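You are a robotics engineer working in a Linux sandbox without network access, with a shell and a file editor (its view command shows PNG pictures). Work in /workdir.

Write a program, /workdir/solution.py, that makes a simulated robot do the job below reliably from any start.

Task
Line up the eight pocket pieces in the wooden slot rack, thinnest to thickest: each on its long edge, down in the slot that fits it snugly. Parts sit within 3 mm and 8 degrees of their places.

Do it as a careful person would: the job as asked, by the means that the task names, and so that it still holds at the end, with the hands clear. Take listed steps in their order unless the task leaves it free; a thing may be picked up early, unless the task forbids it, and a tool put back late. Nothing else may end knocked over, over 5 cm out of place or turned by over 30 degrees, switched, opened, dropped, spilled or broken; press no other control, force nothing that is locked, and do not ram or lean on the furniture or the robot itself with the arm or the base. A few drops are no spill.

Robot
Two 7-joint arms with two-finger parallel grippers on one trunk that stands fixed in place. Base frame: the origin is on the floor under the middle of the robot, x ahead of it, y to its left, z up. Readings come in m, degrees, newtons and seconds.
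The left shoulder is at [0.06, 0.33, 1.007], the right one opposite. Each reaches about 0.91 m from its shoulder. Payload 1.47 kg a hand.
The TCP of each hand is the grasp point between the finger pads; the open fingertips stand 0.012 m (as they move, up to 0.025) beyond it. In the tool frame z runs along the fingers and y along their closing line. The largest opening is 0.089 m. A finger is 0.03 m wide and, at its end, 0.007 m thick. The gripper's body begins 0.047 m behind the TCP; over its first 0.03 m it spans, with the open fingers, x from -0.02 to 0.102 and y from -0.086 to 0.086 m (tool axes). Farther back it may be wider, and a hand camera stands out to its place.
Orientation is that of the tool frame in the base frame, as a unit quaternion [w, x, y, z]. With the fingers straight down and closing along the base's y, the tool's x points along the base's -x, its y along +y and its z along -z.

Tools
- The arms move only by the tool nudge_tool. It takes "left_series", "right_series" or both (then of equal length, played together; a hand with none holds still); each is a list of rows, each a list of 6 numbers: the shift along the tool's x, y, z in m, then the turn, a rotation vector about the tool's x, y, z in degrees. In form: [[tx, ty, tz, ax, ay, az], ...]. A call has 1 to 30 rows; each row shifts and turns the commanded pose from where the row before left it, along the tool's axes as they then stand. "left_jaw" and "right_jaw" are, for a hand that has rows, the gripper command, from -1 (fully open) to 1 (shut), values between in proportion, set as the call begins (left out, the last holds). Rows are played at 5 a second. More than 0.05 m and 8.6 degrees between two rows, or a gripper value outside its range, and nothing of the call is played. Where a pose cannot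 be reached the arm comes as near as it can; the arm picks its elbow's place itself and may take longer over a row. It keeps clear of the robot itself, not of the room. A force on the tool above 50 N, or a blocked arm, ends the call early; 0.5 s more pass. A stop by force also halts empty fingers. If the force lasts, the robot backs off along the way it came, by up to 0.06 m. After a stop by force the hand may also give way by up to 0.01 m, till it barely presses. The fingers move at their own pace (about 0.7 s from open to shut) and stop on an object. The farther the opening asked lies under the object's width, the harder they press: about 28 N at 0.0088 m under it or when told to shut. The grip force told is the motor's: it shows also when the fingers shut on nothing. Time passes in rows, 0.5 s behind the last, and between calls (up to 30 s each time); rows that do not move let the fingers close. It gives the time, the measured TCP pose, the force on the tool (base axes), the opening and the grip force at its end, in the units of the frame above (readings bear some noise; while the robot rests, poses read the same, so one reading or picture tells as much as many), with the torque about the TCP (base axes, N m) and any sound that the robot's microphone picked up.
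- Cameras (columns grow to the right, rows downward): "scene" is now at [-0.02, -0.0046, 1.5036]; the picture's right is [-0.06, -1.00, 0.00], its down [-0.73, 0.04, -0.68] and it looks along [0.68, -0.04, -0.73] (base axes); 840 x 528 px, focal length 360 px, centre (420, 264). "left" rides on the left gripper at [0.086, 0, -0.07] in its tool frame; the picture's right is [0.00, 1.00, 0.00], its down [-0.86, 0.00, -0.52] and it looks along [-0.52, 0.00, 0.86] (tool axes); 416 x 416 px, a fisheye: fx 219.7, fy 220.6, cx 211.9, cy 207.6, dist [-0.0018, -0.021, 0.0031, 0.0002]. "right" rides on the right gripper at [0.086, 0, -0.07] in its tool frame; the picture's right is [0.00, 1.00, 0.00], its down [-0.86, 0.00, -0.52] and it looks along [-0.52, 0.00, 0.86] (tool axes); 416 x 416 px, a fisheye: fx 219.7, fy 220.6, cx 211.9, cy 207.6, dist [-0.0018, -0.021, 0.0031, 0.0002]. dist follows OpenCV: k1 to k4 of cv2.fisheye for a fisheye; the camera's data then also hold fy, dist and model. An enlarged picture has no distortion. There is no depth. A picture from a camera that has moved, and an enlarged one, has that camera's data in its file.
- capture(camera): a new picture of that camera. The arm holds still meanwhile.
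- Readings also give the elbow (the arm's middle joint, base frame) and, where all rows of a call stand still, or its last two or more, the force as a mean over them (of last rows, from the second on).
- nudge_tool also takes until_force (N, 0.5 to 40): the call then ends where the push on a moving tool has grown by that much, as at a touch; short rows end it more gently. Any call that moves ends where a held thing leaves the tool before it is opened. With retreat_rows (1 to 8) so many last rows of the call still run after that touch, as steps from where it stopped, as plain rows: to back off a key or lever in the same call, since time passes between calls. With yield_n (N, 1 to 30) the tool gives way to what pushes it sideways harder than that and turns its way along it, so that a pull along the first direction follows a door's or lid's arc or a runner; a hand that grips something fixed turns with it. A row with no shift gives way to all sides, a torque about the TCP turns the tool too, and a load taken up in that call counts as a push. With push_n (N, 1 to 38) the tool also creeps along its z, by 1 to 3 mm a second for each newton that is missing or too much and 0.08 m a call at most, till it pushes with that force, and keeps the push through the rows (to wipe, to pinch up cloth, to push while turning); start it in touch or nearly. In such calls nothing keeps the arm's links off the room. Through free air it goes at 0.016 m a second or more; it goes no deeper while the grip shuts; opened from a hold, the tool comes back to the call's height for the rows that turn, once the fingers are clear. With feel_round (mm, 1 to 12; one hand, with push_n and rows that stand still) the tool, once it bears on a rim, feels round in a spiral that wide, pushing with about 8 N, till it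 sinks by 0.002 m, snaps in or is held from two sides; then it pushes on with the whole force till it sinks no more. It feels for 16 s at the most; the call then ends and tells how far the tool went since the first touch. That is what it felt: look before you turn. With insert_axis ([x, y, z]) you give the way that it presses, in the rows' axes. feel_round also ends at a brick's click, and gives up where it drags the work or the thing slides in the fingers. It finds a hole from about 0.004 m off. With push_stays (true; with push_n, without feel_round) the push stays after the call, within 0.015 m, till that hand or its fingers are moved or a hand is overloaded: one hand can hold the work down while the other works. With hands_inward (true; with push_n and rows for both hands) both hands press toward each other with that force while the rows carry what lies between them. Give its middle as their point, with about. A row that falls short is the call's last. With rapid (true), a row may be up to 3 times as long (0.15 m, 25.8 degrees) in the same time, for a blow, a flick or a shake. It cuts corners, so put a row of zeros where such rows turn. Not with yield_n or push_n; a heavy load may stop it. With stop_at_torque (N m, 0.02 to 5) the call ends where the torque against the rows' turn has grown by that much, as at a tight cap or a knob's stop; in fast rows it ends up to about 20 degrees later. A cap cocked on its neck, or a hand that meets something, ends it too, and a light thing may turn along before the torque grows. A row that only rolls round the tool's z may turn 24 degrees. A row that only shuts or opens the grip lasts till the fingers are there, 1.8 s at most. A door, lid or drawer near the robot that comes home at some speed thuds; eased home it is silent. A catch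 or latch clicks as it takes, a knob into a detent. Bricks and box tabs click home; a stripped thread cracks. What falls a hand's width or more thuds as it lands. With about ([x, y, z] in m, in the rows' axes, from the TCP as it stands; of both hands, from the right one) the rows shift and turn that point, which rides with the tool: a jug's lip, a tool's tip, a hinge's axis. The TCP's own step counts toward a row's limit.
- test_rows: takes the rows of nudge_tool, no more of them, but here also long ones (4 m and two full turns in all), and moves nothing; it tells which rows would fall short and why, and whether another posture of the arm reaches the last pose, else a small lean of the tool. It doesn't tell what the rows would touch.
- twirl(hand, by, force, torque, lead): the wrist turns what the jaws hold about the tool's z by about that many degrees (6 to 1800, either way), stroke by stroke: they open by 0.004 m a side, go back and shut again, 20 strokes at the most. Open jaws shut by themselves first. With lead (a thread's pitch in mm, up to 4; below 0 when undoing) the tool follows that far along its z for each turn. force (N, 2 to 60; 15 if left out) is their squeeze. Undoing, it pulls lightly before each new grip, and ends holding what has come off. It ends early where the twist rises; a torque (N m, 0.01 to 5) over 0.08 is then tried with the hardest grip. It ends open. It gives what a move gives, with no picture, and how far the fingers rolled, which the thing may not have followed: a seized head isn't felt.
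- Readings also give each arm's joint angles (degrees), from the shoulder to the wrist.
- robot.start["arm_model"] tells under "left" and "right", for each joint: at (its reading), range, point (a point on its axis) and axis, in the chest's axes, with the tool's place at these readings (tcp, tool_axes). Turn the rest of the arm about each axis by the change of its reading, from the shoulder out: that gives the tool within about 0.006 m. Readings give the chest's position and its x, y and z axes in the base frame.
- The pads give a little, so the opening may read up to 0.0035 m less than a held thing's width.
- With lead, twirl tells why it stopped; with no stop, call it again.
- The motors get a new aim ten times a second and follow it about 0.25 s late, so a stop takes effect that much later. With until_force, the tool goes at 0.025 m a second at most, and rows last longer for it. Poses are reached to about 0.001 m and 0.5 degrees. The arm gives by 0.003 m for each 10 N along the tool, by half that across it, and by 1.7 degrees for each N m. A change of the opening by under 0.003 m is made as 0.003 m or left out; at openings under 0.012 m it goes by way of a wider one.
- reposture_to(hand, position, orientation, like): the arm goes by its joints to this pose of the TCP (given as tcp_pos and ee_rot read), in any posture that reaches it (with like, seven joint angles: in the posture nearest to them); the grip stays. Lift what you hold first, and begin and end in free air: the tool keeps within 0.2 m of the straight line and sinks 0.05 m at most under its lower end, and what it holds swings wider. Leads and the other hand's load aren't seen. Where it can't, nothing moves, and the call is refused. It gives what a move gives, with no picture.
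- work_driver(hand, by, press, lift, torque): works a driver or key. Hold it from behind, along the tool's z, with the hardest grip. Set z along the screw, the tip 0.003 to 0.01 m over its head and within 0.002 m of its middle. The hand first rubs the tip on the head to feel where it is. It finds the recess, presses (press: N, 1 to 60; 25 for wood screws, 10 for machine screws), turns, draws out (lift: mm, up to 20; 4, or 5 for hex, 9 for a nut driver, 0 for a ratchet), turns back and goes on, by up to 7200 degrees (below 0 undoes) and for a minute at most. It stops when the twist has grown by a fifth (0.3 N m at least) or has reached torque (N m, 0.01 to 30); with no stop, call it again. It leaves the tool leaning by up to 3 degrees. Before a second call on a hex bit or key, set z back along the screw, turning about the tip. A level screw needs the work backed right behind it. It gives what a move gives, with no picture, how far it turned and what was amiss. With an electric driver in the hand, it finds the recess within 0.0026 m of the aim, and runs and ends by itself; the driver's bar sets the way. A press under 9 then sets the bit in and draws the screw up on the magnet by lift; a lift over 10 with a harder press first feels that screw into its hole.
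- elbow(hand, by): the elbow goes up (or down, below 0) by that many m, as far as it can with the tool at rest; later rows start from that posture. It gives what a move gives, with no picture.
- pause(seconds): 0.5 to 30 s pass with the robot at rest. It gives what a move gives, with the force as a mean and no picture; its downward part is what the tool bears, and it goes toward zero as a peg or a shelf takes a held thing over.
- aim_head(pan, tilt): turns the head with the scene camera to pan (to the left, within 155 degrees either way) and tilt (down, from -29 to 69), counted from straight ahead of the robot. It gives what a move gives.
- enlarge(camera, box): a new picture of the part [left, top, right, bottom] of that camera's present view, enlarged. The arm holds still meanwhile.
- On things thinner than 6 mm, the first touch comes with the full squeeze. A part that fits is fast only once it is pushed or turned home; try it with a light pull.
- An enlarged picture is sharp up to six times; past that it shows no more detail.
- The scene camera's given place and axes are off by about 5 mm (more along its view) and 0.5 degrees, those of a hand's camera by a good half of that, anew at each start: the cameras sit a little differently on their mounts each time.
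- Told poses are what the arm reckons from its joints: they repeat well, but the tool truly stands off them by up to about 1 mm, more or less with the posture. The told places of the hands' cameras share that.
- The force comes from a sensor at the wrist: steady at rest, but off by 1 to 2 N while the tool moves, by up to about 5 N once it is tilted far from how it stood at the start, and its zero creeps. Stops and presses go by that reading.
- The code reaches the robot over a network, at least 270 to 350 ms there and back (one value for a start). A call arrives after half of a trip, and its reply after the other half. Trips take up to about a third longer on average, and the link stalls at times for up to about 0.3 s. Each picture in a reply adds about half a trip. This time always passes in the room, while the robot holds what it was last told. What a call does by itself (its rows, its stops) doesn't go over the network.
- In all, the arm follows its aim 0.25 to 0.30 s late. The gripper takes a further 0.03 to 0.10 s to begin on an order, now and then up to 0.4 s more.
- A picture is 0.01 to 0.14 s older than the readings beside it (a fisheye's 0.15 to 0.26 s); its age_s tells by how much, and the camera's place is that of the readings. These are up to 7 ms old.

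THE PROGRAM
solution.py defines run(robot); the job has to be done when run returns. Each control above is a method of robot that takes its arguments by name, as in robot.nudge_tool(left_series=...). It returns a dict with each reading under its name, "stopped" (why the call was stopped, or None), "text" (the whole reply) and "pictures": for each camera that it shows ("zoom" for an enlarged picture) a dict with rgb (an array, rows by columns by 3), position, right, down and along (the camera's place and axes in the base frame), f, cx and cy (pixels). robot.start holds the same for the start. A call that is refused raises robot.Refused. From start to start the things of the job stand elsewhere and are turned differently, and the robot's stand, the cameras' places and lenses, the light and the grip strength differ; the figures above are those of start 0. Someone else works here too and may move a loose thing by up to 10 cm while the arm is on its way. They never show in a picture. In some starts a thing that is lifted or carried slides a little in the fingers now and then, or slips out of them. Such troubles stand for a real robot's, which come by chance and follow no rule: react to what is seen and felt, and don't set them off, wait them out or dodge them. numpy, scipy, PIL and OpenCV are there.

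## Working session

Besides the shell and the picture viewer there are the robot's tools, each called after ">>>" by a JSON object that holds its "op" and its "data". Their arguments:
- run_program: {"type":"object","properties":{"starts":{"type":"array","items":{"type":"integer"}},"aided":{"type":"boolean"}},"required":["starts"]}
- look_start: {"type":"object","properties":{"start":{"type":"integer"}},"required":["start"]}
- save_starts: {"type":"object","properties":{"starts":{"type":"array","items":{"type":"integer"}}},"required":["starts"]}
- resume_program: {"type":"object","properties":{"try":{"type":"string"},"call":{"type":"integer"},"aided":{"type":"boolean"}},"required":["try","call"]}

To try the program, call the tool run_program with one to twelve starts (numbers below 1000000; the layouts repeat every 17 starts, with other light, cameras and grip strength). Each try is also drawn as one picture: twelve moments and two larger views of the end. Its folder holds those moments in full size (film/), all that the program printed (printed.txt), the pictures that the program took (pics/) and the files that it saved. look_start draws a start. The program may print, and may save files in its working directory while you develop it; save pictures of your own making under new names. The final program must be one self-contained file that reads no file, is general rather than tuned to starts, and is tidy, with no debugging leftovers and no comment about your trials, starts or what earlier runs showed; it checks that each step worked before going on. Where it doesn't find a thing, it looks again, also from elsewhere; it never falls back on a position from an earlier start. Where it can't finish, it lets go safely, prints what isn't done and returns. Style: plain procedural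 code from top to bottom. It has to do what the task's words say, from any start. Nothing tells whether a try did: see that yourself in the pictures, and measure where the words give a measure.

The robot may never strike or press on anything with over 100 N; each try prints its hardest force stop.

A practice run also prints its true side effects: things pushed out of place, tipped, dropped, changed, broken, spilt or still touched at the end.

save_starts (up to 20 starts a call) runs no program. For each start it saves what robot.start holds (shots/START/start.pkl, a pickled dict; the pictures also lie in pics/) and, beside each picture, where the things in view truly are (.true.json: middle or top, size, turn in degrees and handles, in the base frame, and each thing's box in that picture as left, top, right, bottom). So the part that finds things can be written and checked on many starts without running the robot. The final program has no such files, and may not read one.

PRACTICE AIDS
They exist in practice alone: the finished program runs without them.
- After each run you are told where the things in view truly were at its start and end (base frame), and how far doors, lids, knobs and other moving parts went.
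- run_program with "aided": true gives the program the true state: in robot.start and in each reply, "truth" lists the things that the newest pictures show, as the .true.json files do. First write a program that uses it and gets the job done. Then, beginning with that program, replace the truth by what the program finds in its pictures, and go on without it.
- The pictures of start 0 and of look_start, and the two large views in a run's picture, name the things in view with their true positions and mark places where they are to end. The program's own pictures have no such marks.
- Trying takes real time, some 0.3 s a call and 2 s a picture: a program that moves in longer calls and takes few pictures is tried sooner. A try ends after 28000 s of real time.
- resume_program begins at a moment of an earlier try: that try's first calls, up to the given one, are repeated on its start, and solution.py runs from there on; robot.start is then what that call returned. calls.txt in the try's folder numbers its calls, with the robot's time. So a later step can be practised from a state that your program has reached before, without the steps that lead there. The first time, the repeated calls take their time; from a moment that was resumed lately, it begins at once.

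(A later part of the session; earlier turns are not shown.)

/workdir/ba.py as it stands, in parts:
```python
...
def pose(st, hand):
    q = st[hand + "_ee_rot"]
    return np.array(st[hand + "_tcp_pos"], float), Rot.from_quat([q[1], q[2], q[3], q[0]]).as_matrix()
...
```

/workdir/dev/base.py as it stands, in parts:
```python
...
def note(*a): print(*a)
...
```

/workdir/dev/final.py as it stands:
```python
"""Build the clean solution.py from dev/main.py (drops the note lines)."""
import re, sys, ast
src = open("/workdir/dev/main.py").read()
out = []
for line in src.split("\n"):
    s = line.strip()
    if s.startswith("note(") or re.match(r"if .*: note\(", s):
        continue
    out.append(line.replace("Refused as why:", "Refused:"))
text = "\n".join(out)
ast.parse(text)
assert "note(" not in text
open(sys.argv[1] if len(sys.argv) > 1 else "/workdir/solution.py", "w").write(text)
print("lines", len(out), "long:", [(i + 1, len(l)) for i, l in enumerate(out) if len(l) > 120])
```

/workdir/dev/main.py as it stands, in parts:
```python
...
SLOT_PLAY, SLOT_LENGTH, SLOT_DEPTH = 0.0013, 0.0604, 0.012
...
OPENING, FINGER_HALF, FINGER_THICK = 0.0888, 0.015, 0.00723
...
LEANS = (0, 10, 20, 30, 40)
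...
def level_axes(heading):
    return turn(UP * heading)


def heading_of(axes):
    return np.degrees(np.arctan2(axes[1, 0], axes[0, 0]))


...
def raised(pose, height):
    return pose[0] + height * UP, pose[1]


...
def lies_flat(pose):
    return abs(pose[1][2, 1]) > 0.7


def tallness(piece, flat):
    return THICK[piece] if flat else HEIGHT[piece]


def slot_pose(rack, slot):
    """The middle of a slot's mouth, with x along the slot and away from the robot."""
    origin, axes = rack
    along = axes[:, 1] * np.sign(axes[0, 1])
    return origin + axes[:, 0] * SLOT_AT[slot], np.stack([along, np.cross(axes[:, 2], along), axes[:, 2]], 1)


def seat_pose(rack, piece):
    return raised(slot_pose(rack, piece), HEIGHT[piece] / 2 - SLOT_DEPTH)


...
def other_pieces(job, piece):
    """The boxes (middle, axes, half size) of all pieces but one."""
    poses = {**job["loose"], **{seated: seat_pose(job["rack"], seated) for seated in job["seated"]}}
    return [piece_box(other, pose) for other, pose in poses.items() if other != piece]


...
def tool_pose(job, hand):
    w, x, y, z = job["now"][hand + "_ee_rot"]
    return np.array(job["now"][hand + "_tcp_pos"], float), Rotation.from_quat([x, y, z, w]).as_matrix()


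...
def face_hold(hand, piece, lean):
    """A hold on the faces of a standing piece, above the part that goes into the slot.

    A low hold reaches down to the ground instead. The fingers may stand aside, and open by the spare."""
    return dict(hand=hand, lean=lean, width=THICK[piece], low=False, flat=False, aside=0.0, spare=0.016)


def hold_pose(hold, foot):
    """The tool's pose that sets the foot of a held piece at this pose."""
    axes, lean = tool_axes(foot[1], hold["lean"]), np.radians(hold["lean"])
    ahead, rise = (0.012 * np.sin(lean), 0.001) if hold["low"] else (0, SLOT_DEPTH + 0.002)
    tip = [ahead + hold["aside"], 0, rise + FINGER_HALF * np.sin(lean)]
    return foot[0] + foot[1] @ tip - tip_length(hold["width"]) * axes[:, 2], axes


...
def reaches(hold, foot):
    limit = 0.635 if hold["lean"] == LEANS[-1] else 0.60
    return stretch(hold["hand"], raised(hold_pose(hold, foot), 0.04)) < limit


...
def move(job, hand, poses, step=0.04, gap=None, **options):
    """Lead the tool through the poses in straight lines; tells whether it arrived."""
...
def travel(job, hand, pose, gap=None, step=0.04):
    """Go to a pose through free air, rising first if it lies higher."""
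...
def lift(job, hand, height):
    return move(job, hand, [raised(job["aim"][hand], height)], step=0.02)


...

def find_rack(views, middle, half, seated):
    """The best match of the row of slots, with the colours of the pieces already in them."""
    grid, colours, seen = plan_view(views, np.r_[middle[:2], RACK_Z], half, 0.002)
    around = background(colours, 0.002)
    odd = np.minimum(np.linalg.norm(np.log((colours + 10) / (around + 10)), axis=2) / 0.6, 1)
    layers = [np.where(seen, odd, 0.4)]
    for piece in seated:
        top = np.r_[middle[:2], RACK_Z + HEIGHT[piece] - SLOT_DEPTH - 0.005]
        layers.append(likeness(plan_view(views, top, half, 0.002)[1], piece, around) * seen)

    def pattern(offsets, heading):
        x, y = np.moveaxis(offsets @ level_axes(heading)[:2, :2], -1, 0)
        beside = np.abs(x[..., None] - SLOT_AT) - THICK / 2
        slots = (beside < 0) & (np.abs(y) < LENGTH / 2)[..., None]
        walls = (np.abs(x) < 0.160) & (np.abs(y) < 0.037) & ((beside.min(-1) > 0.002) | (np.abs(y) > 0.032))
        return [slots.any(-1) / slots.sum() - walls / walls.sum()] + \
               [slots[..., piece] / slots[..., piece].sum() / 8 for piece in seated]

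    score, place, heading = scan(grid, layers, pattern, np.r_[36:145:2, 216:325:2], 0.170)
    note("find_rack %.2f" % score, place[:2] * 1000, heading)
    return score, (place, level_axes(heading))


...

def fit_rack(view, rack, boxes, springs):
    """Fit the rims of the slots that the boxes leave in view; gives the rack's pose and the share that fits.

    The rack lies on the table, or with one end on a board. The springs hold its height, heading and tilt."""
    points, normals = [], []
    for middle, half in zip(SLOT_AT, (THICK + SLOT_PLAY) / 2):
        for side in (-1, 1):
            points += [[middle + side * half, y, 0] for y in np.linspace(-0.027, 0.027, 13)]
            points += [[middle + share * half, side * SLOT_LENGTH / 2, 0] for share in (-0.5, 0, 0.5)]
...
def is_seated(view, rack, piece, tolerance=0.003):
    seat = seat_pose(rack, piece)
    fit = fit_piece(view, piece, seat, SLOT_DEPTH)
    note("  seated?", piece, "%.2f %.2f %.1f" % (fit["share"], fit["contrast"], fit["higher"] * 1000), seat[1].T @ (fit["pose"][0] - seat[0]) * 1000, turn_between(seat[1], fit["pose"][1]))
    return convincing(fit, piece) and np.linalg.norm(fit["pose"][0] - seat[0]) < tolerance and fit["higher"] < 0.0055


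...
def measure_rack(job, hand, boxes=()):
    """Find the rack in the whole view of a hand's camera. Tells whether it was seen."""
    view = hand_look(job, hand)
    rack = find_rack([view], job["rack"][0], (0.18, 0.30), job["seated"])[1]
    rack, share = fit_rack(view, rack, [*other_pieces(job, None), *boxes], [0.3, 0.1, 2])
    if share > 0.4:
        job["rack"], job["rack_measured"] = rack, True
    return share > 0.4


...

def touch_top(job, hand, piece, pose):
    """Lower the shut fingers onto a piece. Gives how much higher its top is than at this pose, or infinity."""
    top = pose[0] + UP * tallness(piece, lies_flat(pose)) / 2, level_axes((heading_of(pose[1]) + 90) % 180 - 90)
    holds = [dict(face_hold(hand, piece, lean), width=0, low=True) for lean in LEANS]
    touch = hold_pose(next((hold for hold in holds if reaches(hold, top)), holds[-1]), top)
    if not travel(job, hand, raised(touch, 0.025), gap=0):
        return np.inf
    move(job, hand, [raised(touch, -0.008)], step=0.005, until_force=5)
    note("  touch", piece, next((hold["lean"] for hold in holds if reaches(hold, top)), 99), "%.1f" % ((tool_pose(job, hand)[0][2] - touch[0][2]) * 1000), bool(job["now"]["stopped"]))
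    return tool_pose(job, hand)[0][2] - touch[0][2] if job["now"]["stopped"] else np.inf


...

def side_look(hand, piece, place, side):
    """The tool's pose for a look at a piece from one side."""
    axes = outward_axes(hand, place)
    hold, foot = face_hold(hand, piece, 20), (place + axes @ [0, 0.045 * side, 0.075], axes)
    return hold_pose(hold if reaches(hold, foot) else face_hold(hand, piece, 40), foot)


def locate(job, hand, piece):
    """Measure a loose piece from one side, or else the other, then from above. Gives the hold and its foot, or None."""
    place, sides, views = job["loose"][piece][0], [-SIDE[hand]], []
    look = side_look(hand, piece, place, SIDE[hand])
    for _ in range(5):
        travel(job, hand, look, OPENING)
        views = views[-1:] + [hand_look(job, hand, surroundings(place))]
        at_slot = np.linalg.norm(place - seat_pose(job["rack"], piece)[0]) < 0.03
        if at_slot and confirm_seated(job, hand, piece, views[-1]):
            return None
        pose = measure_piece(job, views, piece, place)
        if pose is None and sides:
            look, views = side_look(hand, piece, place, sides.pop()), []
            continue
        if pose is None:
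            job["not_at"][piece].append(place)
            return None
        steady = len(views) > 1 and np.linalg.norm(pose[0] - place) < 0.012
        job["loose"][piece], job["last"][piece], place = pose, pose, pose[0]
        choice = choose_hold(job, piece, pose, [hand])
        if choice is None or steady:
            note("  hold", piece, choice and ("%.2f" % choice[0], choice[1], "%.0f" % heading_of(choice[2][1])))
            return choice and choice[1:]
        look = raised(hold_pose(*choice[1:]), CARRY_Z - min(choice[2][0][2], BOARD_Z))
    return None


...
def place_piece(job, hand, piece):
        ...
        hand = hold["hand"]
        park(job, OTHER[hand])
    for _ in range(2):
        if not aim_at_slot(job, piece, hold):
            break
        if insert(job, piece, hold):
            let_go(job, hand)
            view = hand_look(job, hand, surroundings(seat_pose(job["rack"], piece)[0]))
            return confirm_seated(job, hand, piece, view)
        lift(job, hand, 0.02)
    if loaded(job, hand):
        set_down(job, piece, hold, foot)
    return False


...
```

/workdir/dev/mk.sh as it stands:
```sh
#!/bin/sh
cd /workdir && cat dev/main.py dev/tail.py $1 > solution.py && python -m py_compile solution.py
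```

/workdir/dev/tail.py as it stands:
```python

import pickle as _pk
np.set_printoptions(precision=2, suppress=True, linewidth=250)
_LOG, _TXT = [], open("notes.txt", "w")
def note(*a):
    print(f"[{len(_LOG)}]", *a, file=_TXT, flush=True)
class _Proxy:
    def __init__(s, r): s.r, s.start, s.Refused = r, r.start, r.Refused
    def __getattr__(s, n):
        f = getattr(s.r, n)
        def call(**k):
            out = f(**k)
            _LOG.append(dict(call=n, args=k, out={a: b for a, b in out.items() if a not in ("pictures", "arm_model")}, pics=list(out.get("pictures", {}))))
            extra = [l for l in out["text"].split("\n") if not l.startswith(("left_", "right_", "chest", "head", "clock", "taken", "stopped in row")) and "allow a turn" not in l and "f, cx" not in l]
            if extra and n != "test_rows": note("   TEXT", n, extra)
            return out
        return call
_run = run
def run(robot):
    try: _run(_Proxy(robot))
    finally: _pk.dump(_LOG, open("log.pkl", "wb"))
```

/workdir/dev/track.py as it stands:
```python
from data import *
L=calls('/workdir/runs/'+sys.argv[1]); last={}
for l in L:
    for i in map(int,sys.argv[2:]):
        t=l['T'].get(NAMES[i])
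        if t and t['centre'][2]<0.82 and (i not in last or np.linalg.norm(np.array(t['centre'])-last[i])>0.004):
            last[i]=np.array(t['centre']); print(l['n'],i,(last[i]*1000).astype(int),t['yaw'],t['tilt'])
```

```bash
cd /workdir && python - <<'EOF'
p = "dev/main.py"
s = open(p).read()
def rep(a, b):
    global s
    assert s.count(a) == 1, (s.count(a), a)
    s = s.replace(a, b)
a = s.index("def touch_top"); b = s.index("def side_look(")
s = s[:a] + '''def touch_top(job, hand, piece, pose, along=0.0):
    """Lower the edge of the shut fingertips onto a piece, so far along it from its middle.

    Gives how much higher the top is there than at this pose, or infinity."""
    axes = level_axes((heading_of(pose[1]) + 90) % 180 - 90)
    top = pose[0] + axes @ [along, 0, tallness(piece, lies_flat(pose)) / 2], axes
    for lean in LEANS[2:]:
        aside = FINGER_HALF * np.cos(np.radians(lean)) - 0.012 * np.sin(np.radians(lean))
        hold = dict(face_hold(hand, piece, lean), width=0, low=True, aside=aside)
        if reaches(hold, top):
            break
    touch = hold_pose(hold, top)
    if not travel(job, hand, raised(touch, 0.018), gap=0):
        return np.inf
    move(job, hand, [raised(touch, -0.008)], step=0.005, until_force=5)
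    note("  touch", piece, lean, "%.1f" % ((tool_pose(job, hand)[0][2] - touch[0][2]) * 1000), bool(job["now"]["stopped"]))
    return tool_pose(job, hand)[0][2] - touch[0][2] if job["now"]["stopped"] else np.inf


def confirm_seated(job, hand, piece, view):
    """Count a piece as seated if it shows in its slot and its top feels low and level, not propped at one end."""
    if is_seated(view, job["rack"], piece):
        heights = [touch_top(job, hand, piece, seat_pose(job["rack"], piece), along) for along in (0.014, -0.014)]
        if max(heights) < 0.008 and np.ptp(heights) < 0.0015:
            job["seated"].append(piece)
            job["loose"].pop(piece, None)
        lift(job, hand, 0.04)
    return piece in job["seated"]


''' + s[b:]
rep('''    rack = find_rack([view], job["rack"][0], (0.18, 0.30), job["seated"])[1]
    rack, share = fit_rack(view, rack, [*other_pieces(job, None), *boxes], [0.3, 0.1, 2])
    if share > 0.4:
        job["rack"], job["rack_measured"] = rack, True
    return share > 0.4
''', '''    score, rack = find_rack([view], job["rack"][0], (0.18, 0.30), job["seated"])
    rack, share = fit_rack(view, rack, [*other_pieces(job, None), *boxes], [0.3, 0.1, 2])
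    seen = share > 0.4 or score > 0.8
    if seen:
        job["rack"], job["rack_measured"] = rack, True
    return seen
''')
open(p, "w").write(s)
import re, glob
# scores of hand-camera rack finds against the share that fitted
rows=[]
for f in sorted(glob.glob("runs/0*/notes.txt")):
    if f[5:8] < "018": continue
    L=open(f).read().split("\n")
    for a,b in zip(L,L[1:]):
        if " find_rack " in a and " fit_rack " in b: rows.append((float(b.split()[2]), float(a.split()[2]), f[5:-10]))
print(len(rows), sorted(rows)[:14], sorted(r[1] for r in rows)[:5])
EOF
cat > dev/inject4.py <<'EOF'

_insert, _done4 = insert, set()
def insert(job, piece, hold):
    rng = np.random.default_rng(int(job["robot"].start["pictures"]["scene"]["rgb"].sum()) % 100000 + piece)
    rack = job["rack"]
    if piece not in _done4:
        _done4.add(piece)
        d = rng.choice([-1, 1]) * rng.uniform(0.003, 0.006)
        note("OFFSET", piece, "%.1f" % (d * 1000))
        mouth, axes = slot_pose(rack, piece)
        hand = hold["hand"]
        at = lambda depth: hold_pose(hold, (mouth + d * axes[:, 0] + depth * axes[:, 2], axes))
        move(job, hand, [at(0.03), at(0.008)], step=0.015)
        move(job, hand, [at(-0.02)], step=0.003, until_force=1.5)
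        note("  down", axes.T @ (tool_pose(job, hand)[0] - at(-SLOT_DEPTH)[0]) * 1000, 0)
        return True
    return _insert(job, piece, hold)
EOF
python dev/final.py dev/clean.py && dev/mk.sh dev/inject4.py && echo built
```

```text
56 [(0.41, 0.96, '025_start1'), (0.9, 0.91, '023_start133'), (0.94, 0.92, '023_start133'), (0.95, 0.92, '023_start133'), (0.97, 0.93, '023_start133'), (0.98, 0.65, '023_start134'), (0.99, 0.52, '019_start124'), (0.99, 0.55, '023_start139'), (0.99, 0.58, '018_start111'), (0.99, 0.59, '023_start140'), (0.99, 0.65, '018_start109'), (1.0, 0.52, '018_start107'), (1.0, 0.57, '018_start105'), (1.0, 0.57, '018_start106')] [0.52, 0.52, 0.55, 0.57, 0.57]
lines 1224 long: []
built
```

>>> {"op": "run_program", "data": {"starts": [4,13,1], "aided": true}}

```text
start 4: the program ran to its end; ended at 433 s after 212 calls; force stops 0; side effects: none; picture: runs/026_start4/film.png
truly, at the start (base frame, m): slot rack middle [0.661, 0.037, 0.775], turned -93.0 degrees; bottle opener middle [0.565, -0.295, 0.781], turned -82.0 degrees; key finder middle [0.654, 0.394, 0.783], turned -99.0 degrees; keyring light middle [0.655, -0.205, 0.781], turned 82.0 degrees; pocket loupe middle [0.559, 0.309, 0.783], turned -83.0 degrees; pocket compass middle [0.564, 0.399, 0.784], turned 91.0 degrees; pill case middle [0.655, -0.295, 0.782], turned -99.0 degrees; pocket tape measure middle [0.565, -0.205, 0.785], turned -87.0 degrees; pocket level middle [0.649, 0.304, 0.781], turned -97.0 degrees; line-up parts board middle [0.61, -0.25, 0.764], turned -90.0 degrees; line-up parts board middle [0.606, 0.352, 0.764], turned -93.0 degrees
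truly, at the end (base frame, m): slot rack middle [0.661, 0.037, 0.775], turned -93.0 degrees; bottle opener middle [0.676, 0.177, 0.791], turned -93.0 degrees; key finder middle [0.674, 0.144, 0.793], turned -93.0 degrees; keyring light middle [0.671, 0.109, 0.791], turned 87.0 degrees; pocket loupe middle [0.671, 0.072, 0.793], turned -93.0 degrees; pocket compass middle [0.668, 0.032, 0.794], turned 87.0 degrees; pill case middle [0.667, -0.008, 0.792], turned -93.0 degrees; pocket tape measure middle [0.665, -0.051, 0.795], turned -93.0 degrees; pocket level middle [0.663, -0.096, 0.791], turned -93.0 degrees; line-up parts board middle [0.606, 0.352, 0.764], turned -93.0 degrees
truly, parts that move: carabiner gate turns from 0 (shut) to 32 (open) degrees: -0 at the start, -0 to -0 on the way, -0 at the end; lifting lever turns from 0 (shut) to 38 (open) degrees: -0 at the start, -0 to -0 on the way, -0 at the end; gauge plunger slides from 0 (shut) to 30 (open) mm: -0 at the start, -0 to -0 on the way, -0 at the end; tare key slides from 0 (shut) to 2 (open) mm: -0 at the start, -0 to -0 on the way, -0 at the end; scale power key slides from 0 (shut) to 2 (open) mm: -0 at the start, -0 to -0 on the way, -0 at the end; orange pen thumb slider slides from 0 (shut) to 8 (open) mm: 0 at the start, 0 to 0 on the way, 0 at the end; white pen thumb slider slides from 0 (shut) to 8 (open) mm: 0 at the start, 0 to 0 on the way, 0 at the end
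All eight pieces stand in their slots.

start 13: the program ran to its end; ended at 417 s after 203 calls; force stops 0; side effects: none; picture: runs/026_start13/film.png
truly, at the start (base frame, m): slot rack middle [0.727, -0.048, 0.775], turned -100.0 degrees; bottle opener middle [0.657, -0.42, 0.781], turned -75.0 degrees; key finder middle [0.74, 0.306, 0.783], turned -100.0 degrees; keyring light middle [0.736, -0.32, 0.781], turned 89.0 degrees; pocket loupe middle [0.643, 0.223, 0.783], turned -84.0 degrees; pocket compass middle [0.65, 0.312, 0.784], turned 90.0 degrees; pill case middle [0.746, -0.41, 0.782], turned -92.0 degrees; pocket tape measure middle [0.646, -0.331, 0.785], turned -80.0 degrees; pocket level middle [0.733, 0.216, 0.781], turned -98.0 degrees
truly, at the end (base frame, m): slot rack middle [0.727, -0.048, 0.775], turned -100.0 degrees; bottle opener middle [0.761, 0.088, 0.791], turned -100.0 degrees; key finder middle [0.754, 0.056, 0.793], turned -101.0 degrees; keyring light middle [0.749, 0.022, 0.791], turned 80.0 degrees; pocket loupe middle [0.742, -0.015, 0.793], turned -100.0 degrees; pocket compass middle [0.735, -0.054, 0.794], turned 80.0 degrees; pill case middle [0.727, -0.093, 0.792], turned -100.0 degrees; pocket tape measure middle [0.72, -0.135, 0.795], turned -100.0 degrees; pocket level middle [0.71, -0.18, 0.791], turned -100.0 degrees
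truly, parts that move: carabiner gate turns from 0 (shut) to 32 (open) degrees: -0 at the start, -0 to -0 on the way, -0 at the end; lifting lever turns from 0 (shut) to 38 (open) degrees: -0 at the start, -0 to -0 on the way, -0 at the end; gauge plunger slides from 0 (shut) to 30 (open) mm: -0 at the start, -0 to -0 on the way, -0 at the end; tare key slides from 0 (shut) to 2 (open) mm: -0 at the start, -0 to -0 on the way, -0 at the end; scale power key slides from 0 (shut) to 2 (open) mm: -0 at the start, -0 to -0 on the way, -0 at the end
All eight pieces stand in their slots.

start 1: the program ran to its end; ended at 418 s after 209 calls; force stops 0; side effects: none; picture: runs/026_start1/film.png
truly, at the start (base frame, m): slot rack middle [0.542, -0.04, 0.778], turned 77.0 degrees; bottle opener middle [0.498, -0.355, 0.781], turned -81.0 degrees; key finder middle [0.603, 0.317, 0.783], turned -107.0 degrees; keyring light middle [0.585, -0.262, 0.781], turned 83.0 degrees; pocket loupe middle [0.497, 0.246, 0.783], turned -91.0 degrees; pocket compass middle [0.515, 0.334, 0.784], turned 83.0 degrees; pill case middle [0.588, -0.352, 0.782], turned -98.0 degrees; pocket tape measure middle [0.495, -0.265, 0.785], turned -86.0 degrees; pocket level middle [0.586, 0.229, 0.781], turned -105.0 degrees; line-up parts board middle [0.541, -0.308, 0.764], turned -89.0 degrees; line-up parts board middle [0.55, 0.281, 0.764], turned -101.0 degrees; steel carabiner middle [0.719, -0.379, 0.767], turned -82.0 degrees; capsule cap middle [0.72, -0.447, 0.802], turned -90.0 degrees; pill capsule middle [0.72, -0.447, 0.782], turned -90.0 degrees; orange slider pen middle [0.763, -0.402, 0.769], turned -86.0 degrees
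truly, at the end (base frame, m): slot rack middle [0.542, -0.04, 0.778], turned 77.0 degrees; bottle opener middle [0.503, -0.174, 0.796], turned -103.0 degrees; key finder middle [0.51, -0.142, 0.798], turned -103.0 degrees; keyring light middle [0.518, -0.108, 0.796], turned 77.0 degrees; pocket loupe middle [0.527, -0.072, 0.796], turned -103.0 degrees; pocket compass middle [0.536, -0.034, 0.797], turned 77.0 degrees; pill case middle [0.544, 0.006, 0.795], turned -103.0 degrees; pocket tape measure middle [0.556, 0.048, 0.796], turned -103.0 degrees; pocket level middle [0.565, 0.091, 0.797], turned -103.0 degrees; line-up parts board middle [0.542, -0.308, 0.764], turned -89.0 degrees; capsule cap middle [0.72, -0.447, 0.802], turned -90.0 degrees; yellow fob light middle [0.717, -0.489, 0.768], turned -29.0 degrees; fob light button middle [0.726, -0.494, 0.773], slid to -0.0 (shut 0.0, open 0.002); pill capsule middle [0.72, -0.447, 0.782], turned -90.0 degrees; digital caliper middle [0.732, 0.641, 0.763], turned -88.0 degrees; line-up parts board middle [0.55, 0.281, 0.764], turned -101.0 degrees
truly, parts that move: caliper slider slides from 0 (shut) to 150 (open) mm: -0 at the start, -0 to -0 on the way, -0 at the end; fob light button slides from 0 (shut) to 2 (open) mm: -0 at the start, -0 to -0 on the way, -0 at the end; carabiner gate turns from 0 (shut) to 32 (open) degrees: -0 at the start, -0 to -0 on the way, -0 at the end; orange pen thumb slider slides from 0 (shut) to 8 (open) mm: 0 at the start, 0 to 0 on the way, 0 at the end; tare key slides from 0 (shut) to 2 (open) mm: -0 at the start, -0 to -0 on the way, -0 at the end; lifting lever turns from 0 (shut) to 38 (open) degrees: -0 at the start, -0 to -0 on the way, -0 at the end; gauge plunger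 slides from 0 (shut) to 30 (open) mm: -0 at the start, -0 to -0 on the way, -0 at the end
All eight pieces stand in their slots.
```

```bash
cd /workdir && for r in 026_start4 026_start13 026_start1; do echo == $r; grep -E "OFFSET|  down|  touch|seated\?|SURVEY" runs/$r/notes.txt | sed 's/  */ /g' | awk '/OFFSET/{printf "\n%s %s o%s", $1,$3,$4} / down /{gsub(/[][]/,""); printf " d%s",$5} / touch /{printf " t%s(l%s)%s",$5,$4,($6=="True"?"":"!")} /SURVEY/{printf " SURVEY"}'; echo; done; cd dev; python track.py 026_start1 7; grep "seated? 7" ../runs/026_start1/notes.txt
```

```text
== 026_start4
 SURVEY
[29] 7 o-3.7 d10.76 t1.1(l30) t-0.9(l20) SURVEY t-0.7(l20) t-0.7(l20)
[61] 0 o-3.4 d12.76 t0.7(l40) t0.8(l40)
[81] 2 o5.2 d10.75 t0.1(l40) t0.4(l30) SURVEY
[115] 4 o4.9 d9.75 t-0.0(l20) t-0.3(l20)
[135] 3 o-5.7 d9.79 t-0.3(l20) t-0.4(l20)
[155] 1 o3.8 d7.15 t-0.5(l20) t-0.6(l20)
[177] 5 o5.4 d11.11 t-0.4(l20) t-0.5(l20)
[197] 6 o-5.3 d10.73 t-0.9(l20) t-0.8(l20) SURVEY
== 026_start13
 SURVEY
[30] 7 o-3.8 d10.72 t-0.8(l40) t-0.7(l40)
[50] 4 o-5.2 d10.85 t-0.4(l40) t-0.1(l30)
[70] 3 o-5.0 d10.77 t-0.3(l30) t-0.4(l30)
[90] 1 o4.0 d11.46 t0.0(l30) t0.0(l20)
[112] 0 o4.5 d10.89 SURVEY t6.6(l30) t-0.6(l20) t-0.6(l30) t-0.4(l20)
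[148] 2 o-5.2 d11.46 t-0.8(l40) t-0.9(l40)
[168] 5 o4.0 d10.64 t-0.4(l20) t-0.5(l20)
[188] 6 o3.9 d5.75 t-0.7(l20) t-0.9(l20) SURVEY
== 026_start1
 SURVEY
[29] 1 o3.1 d9.46 t1.0(l20) t0.7(l20)
[49] 3 o-5.5 d12.41 t0.5(l20) t0.5(l20)
[69] 4 o3.9 d13.02 t0.8(l20) t0.6(l20)
[89] 7 o-3.9 d12.45 t11.2(l20) t5.8(l20) SURVEY t6.0(l20) t6.1(l20)
[123] 6 o3.6 d4.69 t-0.2(l20) t-0.3(l20)
[143] 5 o4.6 d11.19 t-0.1(l20) t-0.2(l20)
[163] 2 o5.1 d12.89 t0.9(l20) t0.7(l20)
[183] 0 o3.7 d10.73 t2.0(l20) t1.9(l20) SURVEY t6.1(l20) t6.5(l20)
1 7 [586 229 781] -105.0 0
90 7 [562  94 811] -104.0 0
91 7 [562  94 804] -104.0 0
97 7 [566  90 796] -103.0 49
[94]   seated? 7 0.90 0.33 3.8 [-0.26  0.74  0.01] [-0.14  0.68 -1.2 ]
[106]   seated? 7 0.63 0.29 0.9 [ 0.58 -2.81 -0.02] [-1.8   0.06 -0.33]
[198]   seated? 7 0.61 -0.14 0.2 [1.89 0.49 0.  ] [ 5.54 -0.78 -1.21]
[198]   seated? 7 0.57 -0.12 0.2 [-5.77 -0.63 -0.01] [ 3.45 -0.86  1.79]
[200]   seated? 7 0.67 0.25 1.0 [-2.34 -3.27 -0.03] [-5.54  0.14 -0.37]
[202]   seated? 7 0.54 0.47 0.5 [-2.16  0.38  0.  ] [  1.15   0.13 -10.89]
```

```bash
cd /workdir && python - <<'EOF'
import re, glob
rows={}
for f in sorted(glob.glob("runs/0*/notes.txt")):
    if f[5:8] < "018": continue
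    L=open(f).read().split("\n"); st=int(f.split("start")[1].split("/")[0])
    for a,b in zip(L,L[1:]):
        if " find_rack " in a and " fit_rack " in b:
            x=[float(v) for v in re.search(r"\[([^\]]*)\]",b.split("fit_rack")[1])[1].split()]
            rows.setdefault(st%17,[]).append("%.2f/%.1f"%(x[4],x[2]))
for k in sorted(rows): print(k, " ".join(rows[k]))
EOF
grep "seated? 0" runs/025_start1/notes.txt | head -8
```

```text
0 0.54/0.5 0.54/-0.3
1 0.52/0.1 0.65/-0.4 0.42/0.3 0.02/0.4 0.48/0.3
2 -0.06/-1.4 -0.08/-1.0
3 -0.14/-1.4 0.01/-1.1 0.01/-2.1
4 0.13/-0.6 -0.11/-1.3 -0.12/-1.1 0.19/-1.5 -0.16/-1.1 -0.15/-1.1 -0.11/-1.2
5 -0.65/-0.5 -0.65/0.2 -0.65/-0.3 -0.60/-0.4 -0.67/0.2 -0.66/0.1
6 -0.03/-1.1
7 -0.50/-0.2 -0.52/-0.6 -0.51/0.6
8 -0.08/-1.3
9 0.44/0.6
10 -0.09/-0.8
11 -0.09/-1.6 -0.09/-2.1 -0.01/-2.0
12 -0.02/-1.3 -0.06/-2.0 0.09/-1.6 -0.07/-1.4 0.08/-1.8 0.03/-0.8
13 -0.09/-1.7 -0.07/-1.9 -0.01/-1.0 -0.03/-1.4
14 -0.10/-1.9 -0.15/-2.0 0.25/-2.5 0.21/-2.1 0.25/-2.6 0.21/-2.1
15 -0.07/-1.4 -0.03/-1.6 -0.08/-0.1 -0.02/-0.7 -0.07/-1.1 -0.01/-0.9
16 0.64/0.6 0.79/0.7
[197]   seated? 0 1.00 0.65 1.3 [ 0.6  -0.08 -0.  ] [-0.91  0.38  0.26]
[211]   seated? 0 0.95 0.83 1.5 [ 0.66 -0.73 -0.  ] [-3.03  0.35 -0.71]
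[216]   seated? 0 0.99 0.72 1.7 [-0.28 -0.21 -0.  ] [-1.79  0.6  -0.45]
[229]   seated? 0 0.91 0.77 1.3 [-0.54  0.81  0.  ] [ 2.41  0.31 -0.33]
[234]   seated? 0 0.92 0.76 1.5 [-1.77  0.78  0.  ] [ 2.63  0.46 -0.46]
[248]   seated? 0 0.92 0.81 1.4 [ 0.68 -0.25 -0.  ] [-3.75  0.29 -0.65]
[253]   seated? 0 0.95 0.70 1.0 [ 1.05 -1.71 -0.  ] [ 1.74  0.08 -0.56]
[258]   seated? 0 1.00 0.69 2.4 [-0.33  0.49  0.  ] [ 0.18  0.48 -0.66]
```

```bash
cd /workdir && python - <<'EOF'
p = "dev/main.py"
s = open(p).read()
def rep(a, b):
    global s
    assert s.count(a) == 1, (s.count(a), a)
    s = s.replace(a, b)
rep('''def confirm_seated(job, hand, piece, view):
    """Count a piece as seated if it shows in its slot and its top feels low and level, not propped at one end."""
''', '''def confirm_seated(job, hand, piece, view, allowance):
    """Count a piece as seated if it shows in its slot, and its top feels level and no higher than allowed."""
''')
rep("if max(heights) < 0.008 and", "if max(heights) < allowance and")
rep("confirm_seated(job, hand, piece, views[-1]):", "confirm_seated(job, hand, piece, views[-1], allowance=0.0025):")
rep("return confirm_seated(job, hand, piece, view)", "return confirm_seated(job, hand, piece, view, allowance=0.0055)")
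open(p, "w").write(s)
EOF
sed -i 's/mouth + d \* axes\[:, 0\] + depth/mouth + d * axes[:, 0] + e * axes[:, 1] + depth/; s/        note("OFFSET", piece, "%.1f" % (d \* 1000))/        e = rng.uniform(-0.005, 0.005) * (piece >= 4); note("OFFSET", piece, "%.1f,%.1f" % (d * 1000, e * 1000))/' dev/inject4.py
python dev/final.py dev/clean.py && dev/mk.sh dev/inject4.py && echo built
```

```text
lines 1224 long: []
built
```

>>> {"op": "run_program", "data": {"starts": [1,12,7,3], "aided": true}}

```text
start 1: the program ran to its end; ended at 1093 s after 466 calls; force stops 0; side effects: none; picture: runs/027_start1/film.png
truly, at the start (base frame, m): slot rack middle [0.542, -0.04, 0.778], turned 77.0 degrees; bottle opener middle [0.498, -0.355, 0.781], turned -81.0 degrees; key finder middle [0.603, 0.317, 0.783], turned -107.0 degrees; keyring light middle [0.585, -0.262, 0.781], turned 83.0 degrees; pocket loupe middle [0.497, 0.246, 0.783], turned -91.0 degrees; pocket compass middle [0.515, 0.334, 0.784], turned 83.0 degrees; pill case middle [0.588, -0.352, 0.782], turned -98.0 degrees; pocket tape measure middle [0.495, -0.265, 0.785], turned -86.0 degrees; pocket level middle [0.586, 0.229, 0.781], turned -105.0 degrees; line-up parts board middle [0.541, -0.308, 0.764], turned -89.0 degrees; line-up parts board middle [0.55, 0.281, 0.764], turned -101.0 degrees; steel carabiner middle [0.719, -0.379, 0.767], turned -82.0 degrees; capsule cap middle [0.72, -0.447, 0.802], turned -90.0 degrees; pill capsule middle [0.72, -0.447, 0.782], turned -90.0 degrees; orange slider pen middle [0.763, -0.402, 0.769], turned -86.0 degrees
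truly, at the end (base frame, m): slot rack middle [0.543, -0.04, 0.778], turned 77.0 degrees; bottle opener middle [0.503, -0.174, 0.796], turned -103.0 degrees; key finder middle [0.511, -0.142, 0.798], turned -103.0 degrees; keyring light middle [0.518, -0.107, 0.796], turned 77.0 degrees; pocket loupe middle [0.528, -0.072, 0.796], turned -103.0 degrees; pocket compass middle [0.536, -0.034, 0.797], turned 77.0 degrees; pill case middle [0.546, 0.006, 0.795], turned 77.0 degrees; pocket tape measure middle [0.556, 0.048, 0.796], turned -103.0 degrees; pocket level middle [0.566, 0.091, 0.792], turned 77.0 degrees; line-up parts board middle [0.542, -0.308, 0.764], turned -89.0 degrees; capsule cap middle [0.72, -0.447, 0.802], turned -90.0 degrees; yellow fob light middle [0.717, -0.489, 0.768], turned -29.0 degrees; fob light button middle [0.726, -0.494, 0.773], slid to -0.0 (shut 0.0, open 0.002); pill capsule middle [0.72, -0.447, 0.782], turned -90.0 degrees; digital caliper middle [0.732, 0.641, 0.763], turned -88.0 degrees; line-up parts board middle [0.55, 0.281, 0.764], turned -101.0 degrees
truly, parts that move: caliper slider slides from 0 (shut) to 150 (open) mm: -0 at the start, -0 to -0 on the way, -0 at the end; fob light button slides from 0 (shut) to 2 (open) mm: -0 at the start, -0 to -0 on the way, -0 at the end; carabiner gate turns from 0 (shut) to 32 (open) degrees: -0 at the start, -0 to -0 on the way, -0 at the end; orange pen thumb slider slides from 0 (shut) to 8 (open) mm: 0 at the start, 0 to 0 on the way, 0 at the end; tare key slides from 0 (shut) to 2 (open) mm: -0 at the start, -0 to -0 on the way, -0 at the end; lifting lever turns from 0 (shut) to 38 (open) degrees: -0 at the start, -0 to -0 on the way, -0 at the end; gauge plunger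 slides from 0 (shut) to 30 (open) mm: -0 at the start, -0 to -0 on the way, -0 at the end; scale power key slides from 0 (shut) to 2 (open) mm: -0 at the start, -0 to -0 on the way, -0 at the end
All eight pieces stand in their slots.

start 12: the program ran to its end; ended at 799 s after 362 calls; force stops 0; side effects: none; picture: runs/027_start12/film.png
truly, at the start (base frame, m): slot rack middle [0.609, 0.01, 0.775], turned -86.0 degrees; bottle opener middle [0.548, -0.333, 0.781], turned -82.0 degrees; key finder middle [0.643, 0.377, 0.783], turned -99.0 degrees; keyring light middle [0.637, -0.242, 0.781], turned 82.0 degrees; pocket loupe middle [0.549, 0.292, 0.783], turned -83.0 degrees; pocket compass middle [0.553, 0.382, 0.784], turned 91.0 degrees; pill case middle [0.638, -0.332, 0.782], turned -99.0 degrees; pocket tape measure middle [0.547, -0.243, 0.785], turned -87.0 degrees; pocket level middle [0.639, 0.287, 0.781], turned -97.0 degrees; line-up parts board middle [0.593, -0.287, 0.764], turned -90.0 degrees; line-up parts board middle [0.596, 0.335, 0.764], turned -93.0 degrees
truly, at the end (base frame, m): slot rack middle [0.609, 0.01, 0.775], turned -86.0 degrees; bottle opener middle [0.609, 0.15, 0.791], turned -86.0 degrees; key finder middle [0.611, 0.117, 0.793], turned -86.0 degrees; keyring light middle [0.613, 0.083, 0.791], turned 94.0 degrees; pocket loupe middle [0.616, 0.045, 0.793], turned -86.0 degrees; pocket compass middle [0.618, 0.006, 0.794], turned -86.0 degrees; pill case middle [0.621, -0.034, 0.792], turned -86.0 degrees; pocket tape measure middle [0.624, -0.077, 0.795], turned 94.0 degrees; pocket level middle [0.627, -0.122, 0.791], turned -86.0 degrees; line-up parts board middle [0.596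, 0.335, 0.764], turned -93.0 degrees; line-up parts board middle [0.593, -0.287, 0.764], turned -90.0 degrees
truly, parts that move: carabiner gate turns from 0 (shut) to 32 (open) degrees: -0 at the start, -0 to -0 on the way, -0 at the end; lifting lever turns from 0 (shut) to 38 (open) degrees: -0 at the start, -0 to -0 on the way, -0 at the end; gauge plunger slides from 0 (shut) to 30 (open) mm: -0 at the start, -0 to -0 on the way, -0 at the end; tare key slides from 0 (shut) to 2 (open) mm: -0 at the start, -0 to -0 on the way, -0 at the end; scale power key slides from 0 (shut) to 2 (open) mm: -0 at the start, -0 to -0 on the way, -0 at the end; orange pen thumb slider slides from 0 (shut) to 8 (open) mm: 0 at the start, 0 to 0 on the way, 0 at the end
All eight pieces stand in their slots.

start 7: the program ran to its end; ended at 553 s after 271 calls; force stops 0; side effects: none; picture: runs/027_start7/film.png
truly, at the start (base frame, m): slot rack middle [0.584, -0.007, 0.778], turned 107.0 degrees; bottle opener middle [0.559, -0.411, 0.781], turned -87.0 degrees; key finder middle [0.668, 0.31, 0.783], turned -94.0 degrees; keyring light middle [0.657, -0.329, 0.781], turned 77.0 degrees; pocket loupe middle [0.581, 0.217, 0.783], turned -78.0 degrees; pocket compass middle [0.578, 0.307, 0.784], turned 96.0 degrees; pill case middle [0.649, -0.419, 0.782], turned -104.0 degrees; pocket tape measure middle [0.568, -0.321, 0.785], turned -92.0 degrees; pocket level middle [0.671, 0.22, 0.781], turned -92.0 degrees
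truly, at the end (base frame, m): slot rack middle [0.584, -0.007, 0.778], turned 107.0 degrees; bottle opener middle [0.617, -0.143, 0.791], turned -73.0 degrees; key finder middle [0.606, -0.113, 0.794], turned -73.0 degrees; keyring light middle [0.597, -0.079, 0.793], turned 106.0 degrees; pocket loupe middle [0.587, -0.043, 0.795], turned -73.0 degrees; pocket compass middle [0.576, -0.006, 0.797], turned 107.0 degrees; pill case middle [0.563, 0.037, 0.801], turned -74.0 degrees; pocket tape measure middle [0.554, 0.071, 0.803], turned -73.0 degrees; pocket level middle [0.538, 0.118, 0.797], turned -73.0 degrees; line-up parts board middle [0.608, -0.37, 0.764], turned -95.0 degrees; capsule cap middle [0.77, -0.497, 0.802], turned -90.0 degrees
truly, parts that move: lifting lever turns from 0 (shut) to 38 (open) degrees: -0 at the start, -0 to -0 on the way, -0 at the end; tare key slides from 0 (shut) to 2 (open) mm: -0 at the start, -0 to -0 on the way, -0 at the end; scale power key slides from 0 (shut) to 2 (open) mm: -0 at the start, -0 to -0 on the way, -0 at the end; carabiner gate turns from 0 (shut) to 32 (open) degrees: -0 at the start, -0 to -0 on the way, -0 at the end; gauge plunger slides from 0 (shut) to 30 (open) mm: -0 at the start, -0 to -0 on the way, -0 at the end; orange pen thumb slider slides from 0 (shut) to 8 (open) mm: 0 at the start, 0 to 0 on the way, 0 at the end
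All eight pieces stand in their slots.

start 3: the program ran to its end; ended at 728 s after 323 calls; force stops 0; side effects: none; picture: runs/027_start3/film.png
truly, at the start (base frame, m): slot rack middle [0.6, 0.103, 0.775], turned -93.0 degrees; bottle opener middle [0.506, -0.234, 0.781], turned -81.0 degrees; key finder middle [0.606, 0.492, 0.783], turned -97.0 degrees; keyring light middle [0.595, -0.142, 0.781], turned 83.0 degrees; pocket loupe middle [0.514, 0.404, 0.783], turned -81.0 degrees; pocket compass middle [0.516, 0.494, 0.784], turned 93.0 degrees; pill case middle [0.596, -0.232, 0.782], turned -98.0 degrees; pocket tape measure middle [0.505, -0.144, 0.785], turned -86.0 degrees; pocket level middle [0.604, 0.402, 0.781], turned -95.0 degrees; line-up parts board middle [0.56, 0.448, 0.764], turned -91.0 degrees; line-up parts board middle [0.551, -0.188, 0.764], turned -89.0 degrees; pocket scale middle [0.772, 0.498, 0.769], turned -93.0 degrees; steel carabiner middle [0.719, -0.279, 0.767], turned -82.0 degrees
truly, at the end (base frame, m): slot rack middle [0.6, 0.103, 0.775], turned -93.0 degrees; bottle opener middle [0.616, 0.242, 0.791], turned -93.0 degrees; key finder middle [0.615, 0.21, 0.793], turned -93.0 degrees; keyring light middle [0.613, 0.175, 0.791], turned 87.0 degrees; pocket loupe middle [0.611, 0.138, 0.793], turned -93.0 degrees; pocket compass middle [0.609, 0.099, 0.794], turned 87.0 degrees; pill case middle [0.607, 0.058, 0.792], turned -93.0 degrees; pocket tape measure middle [0.603, 0.019, 0.798], turned -93.0 degrees; pocket level middle [0.602, -0.03, 0.791], turned -93.0 degrees; line-up parts board middle [0.56, 0.448, 0.764], turned -91.0 degrees; scale power key middle [0.73, 0.534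, 0.777], slid to -0.0 (shut 0.0, open 0.002); tare key middle [0.726, 0.466, 0.777], slid to -0.0 (shut 0.0, open 0.002)
truly, parts that move: scale power key slides from 0 (shut) to 2 (open) mm: -0 at the start, -0 to -0 on the way, -0 at the end; tare key slides from 0 (shut) to 2 (open) mm: -0 at the start, -0 to -0 on the way, -0 at the end; carabiner gate turns from 0 (shut) to 32 (open) degrees: -0 at the start, -0 to -0 on the way, -0 at the end; lifting lever turns from 0 (shut) to 38 (open) degrees: -0 at the start, -0 to -0 on the way, -0 at the end; gauge plunger slides from 0 (shut) to 30 (open) mm: -0 at the start, -0 to -0 on the way, -0 at the end; orange pen thumb slider slides from 0 (shut) to 8 (open) mm: 0 at the start, 0 to 0 on the way, 0 at the end; fob light button slides from 0 (shut) to 2 (open) mm: -0 at the start, -0 to -0 on the way, -0 at the end
All eight pieces stand in their slots.
```

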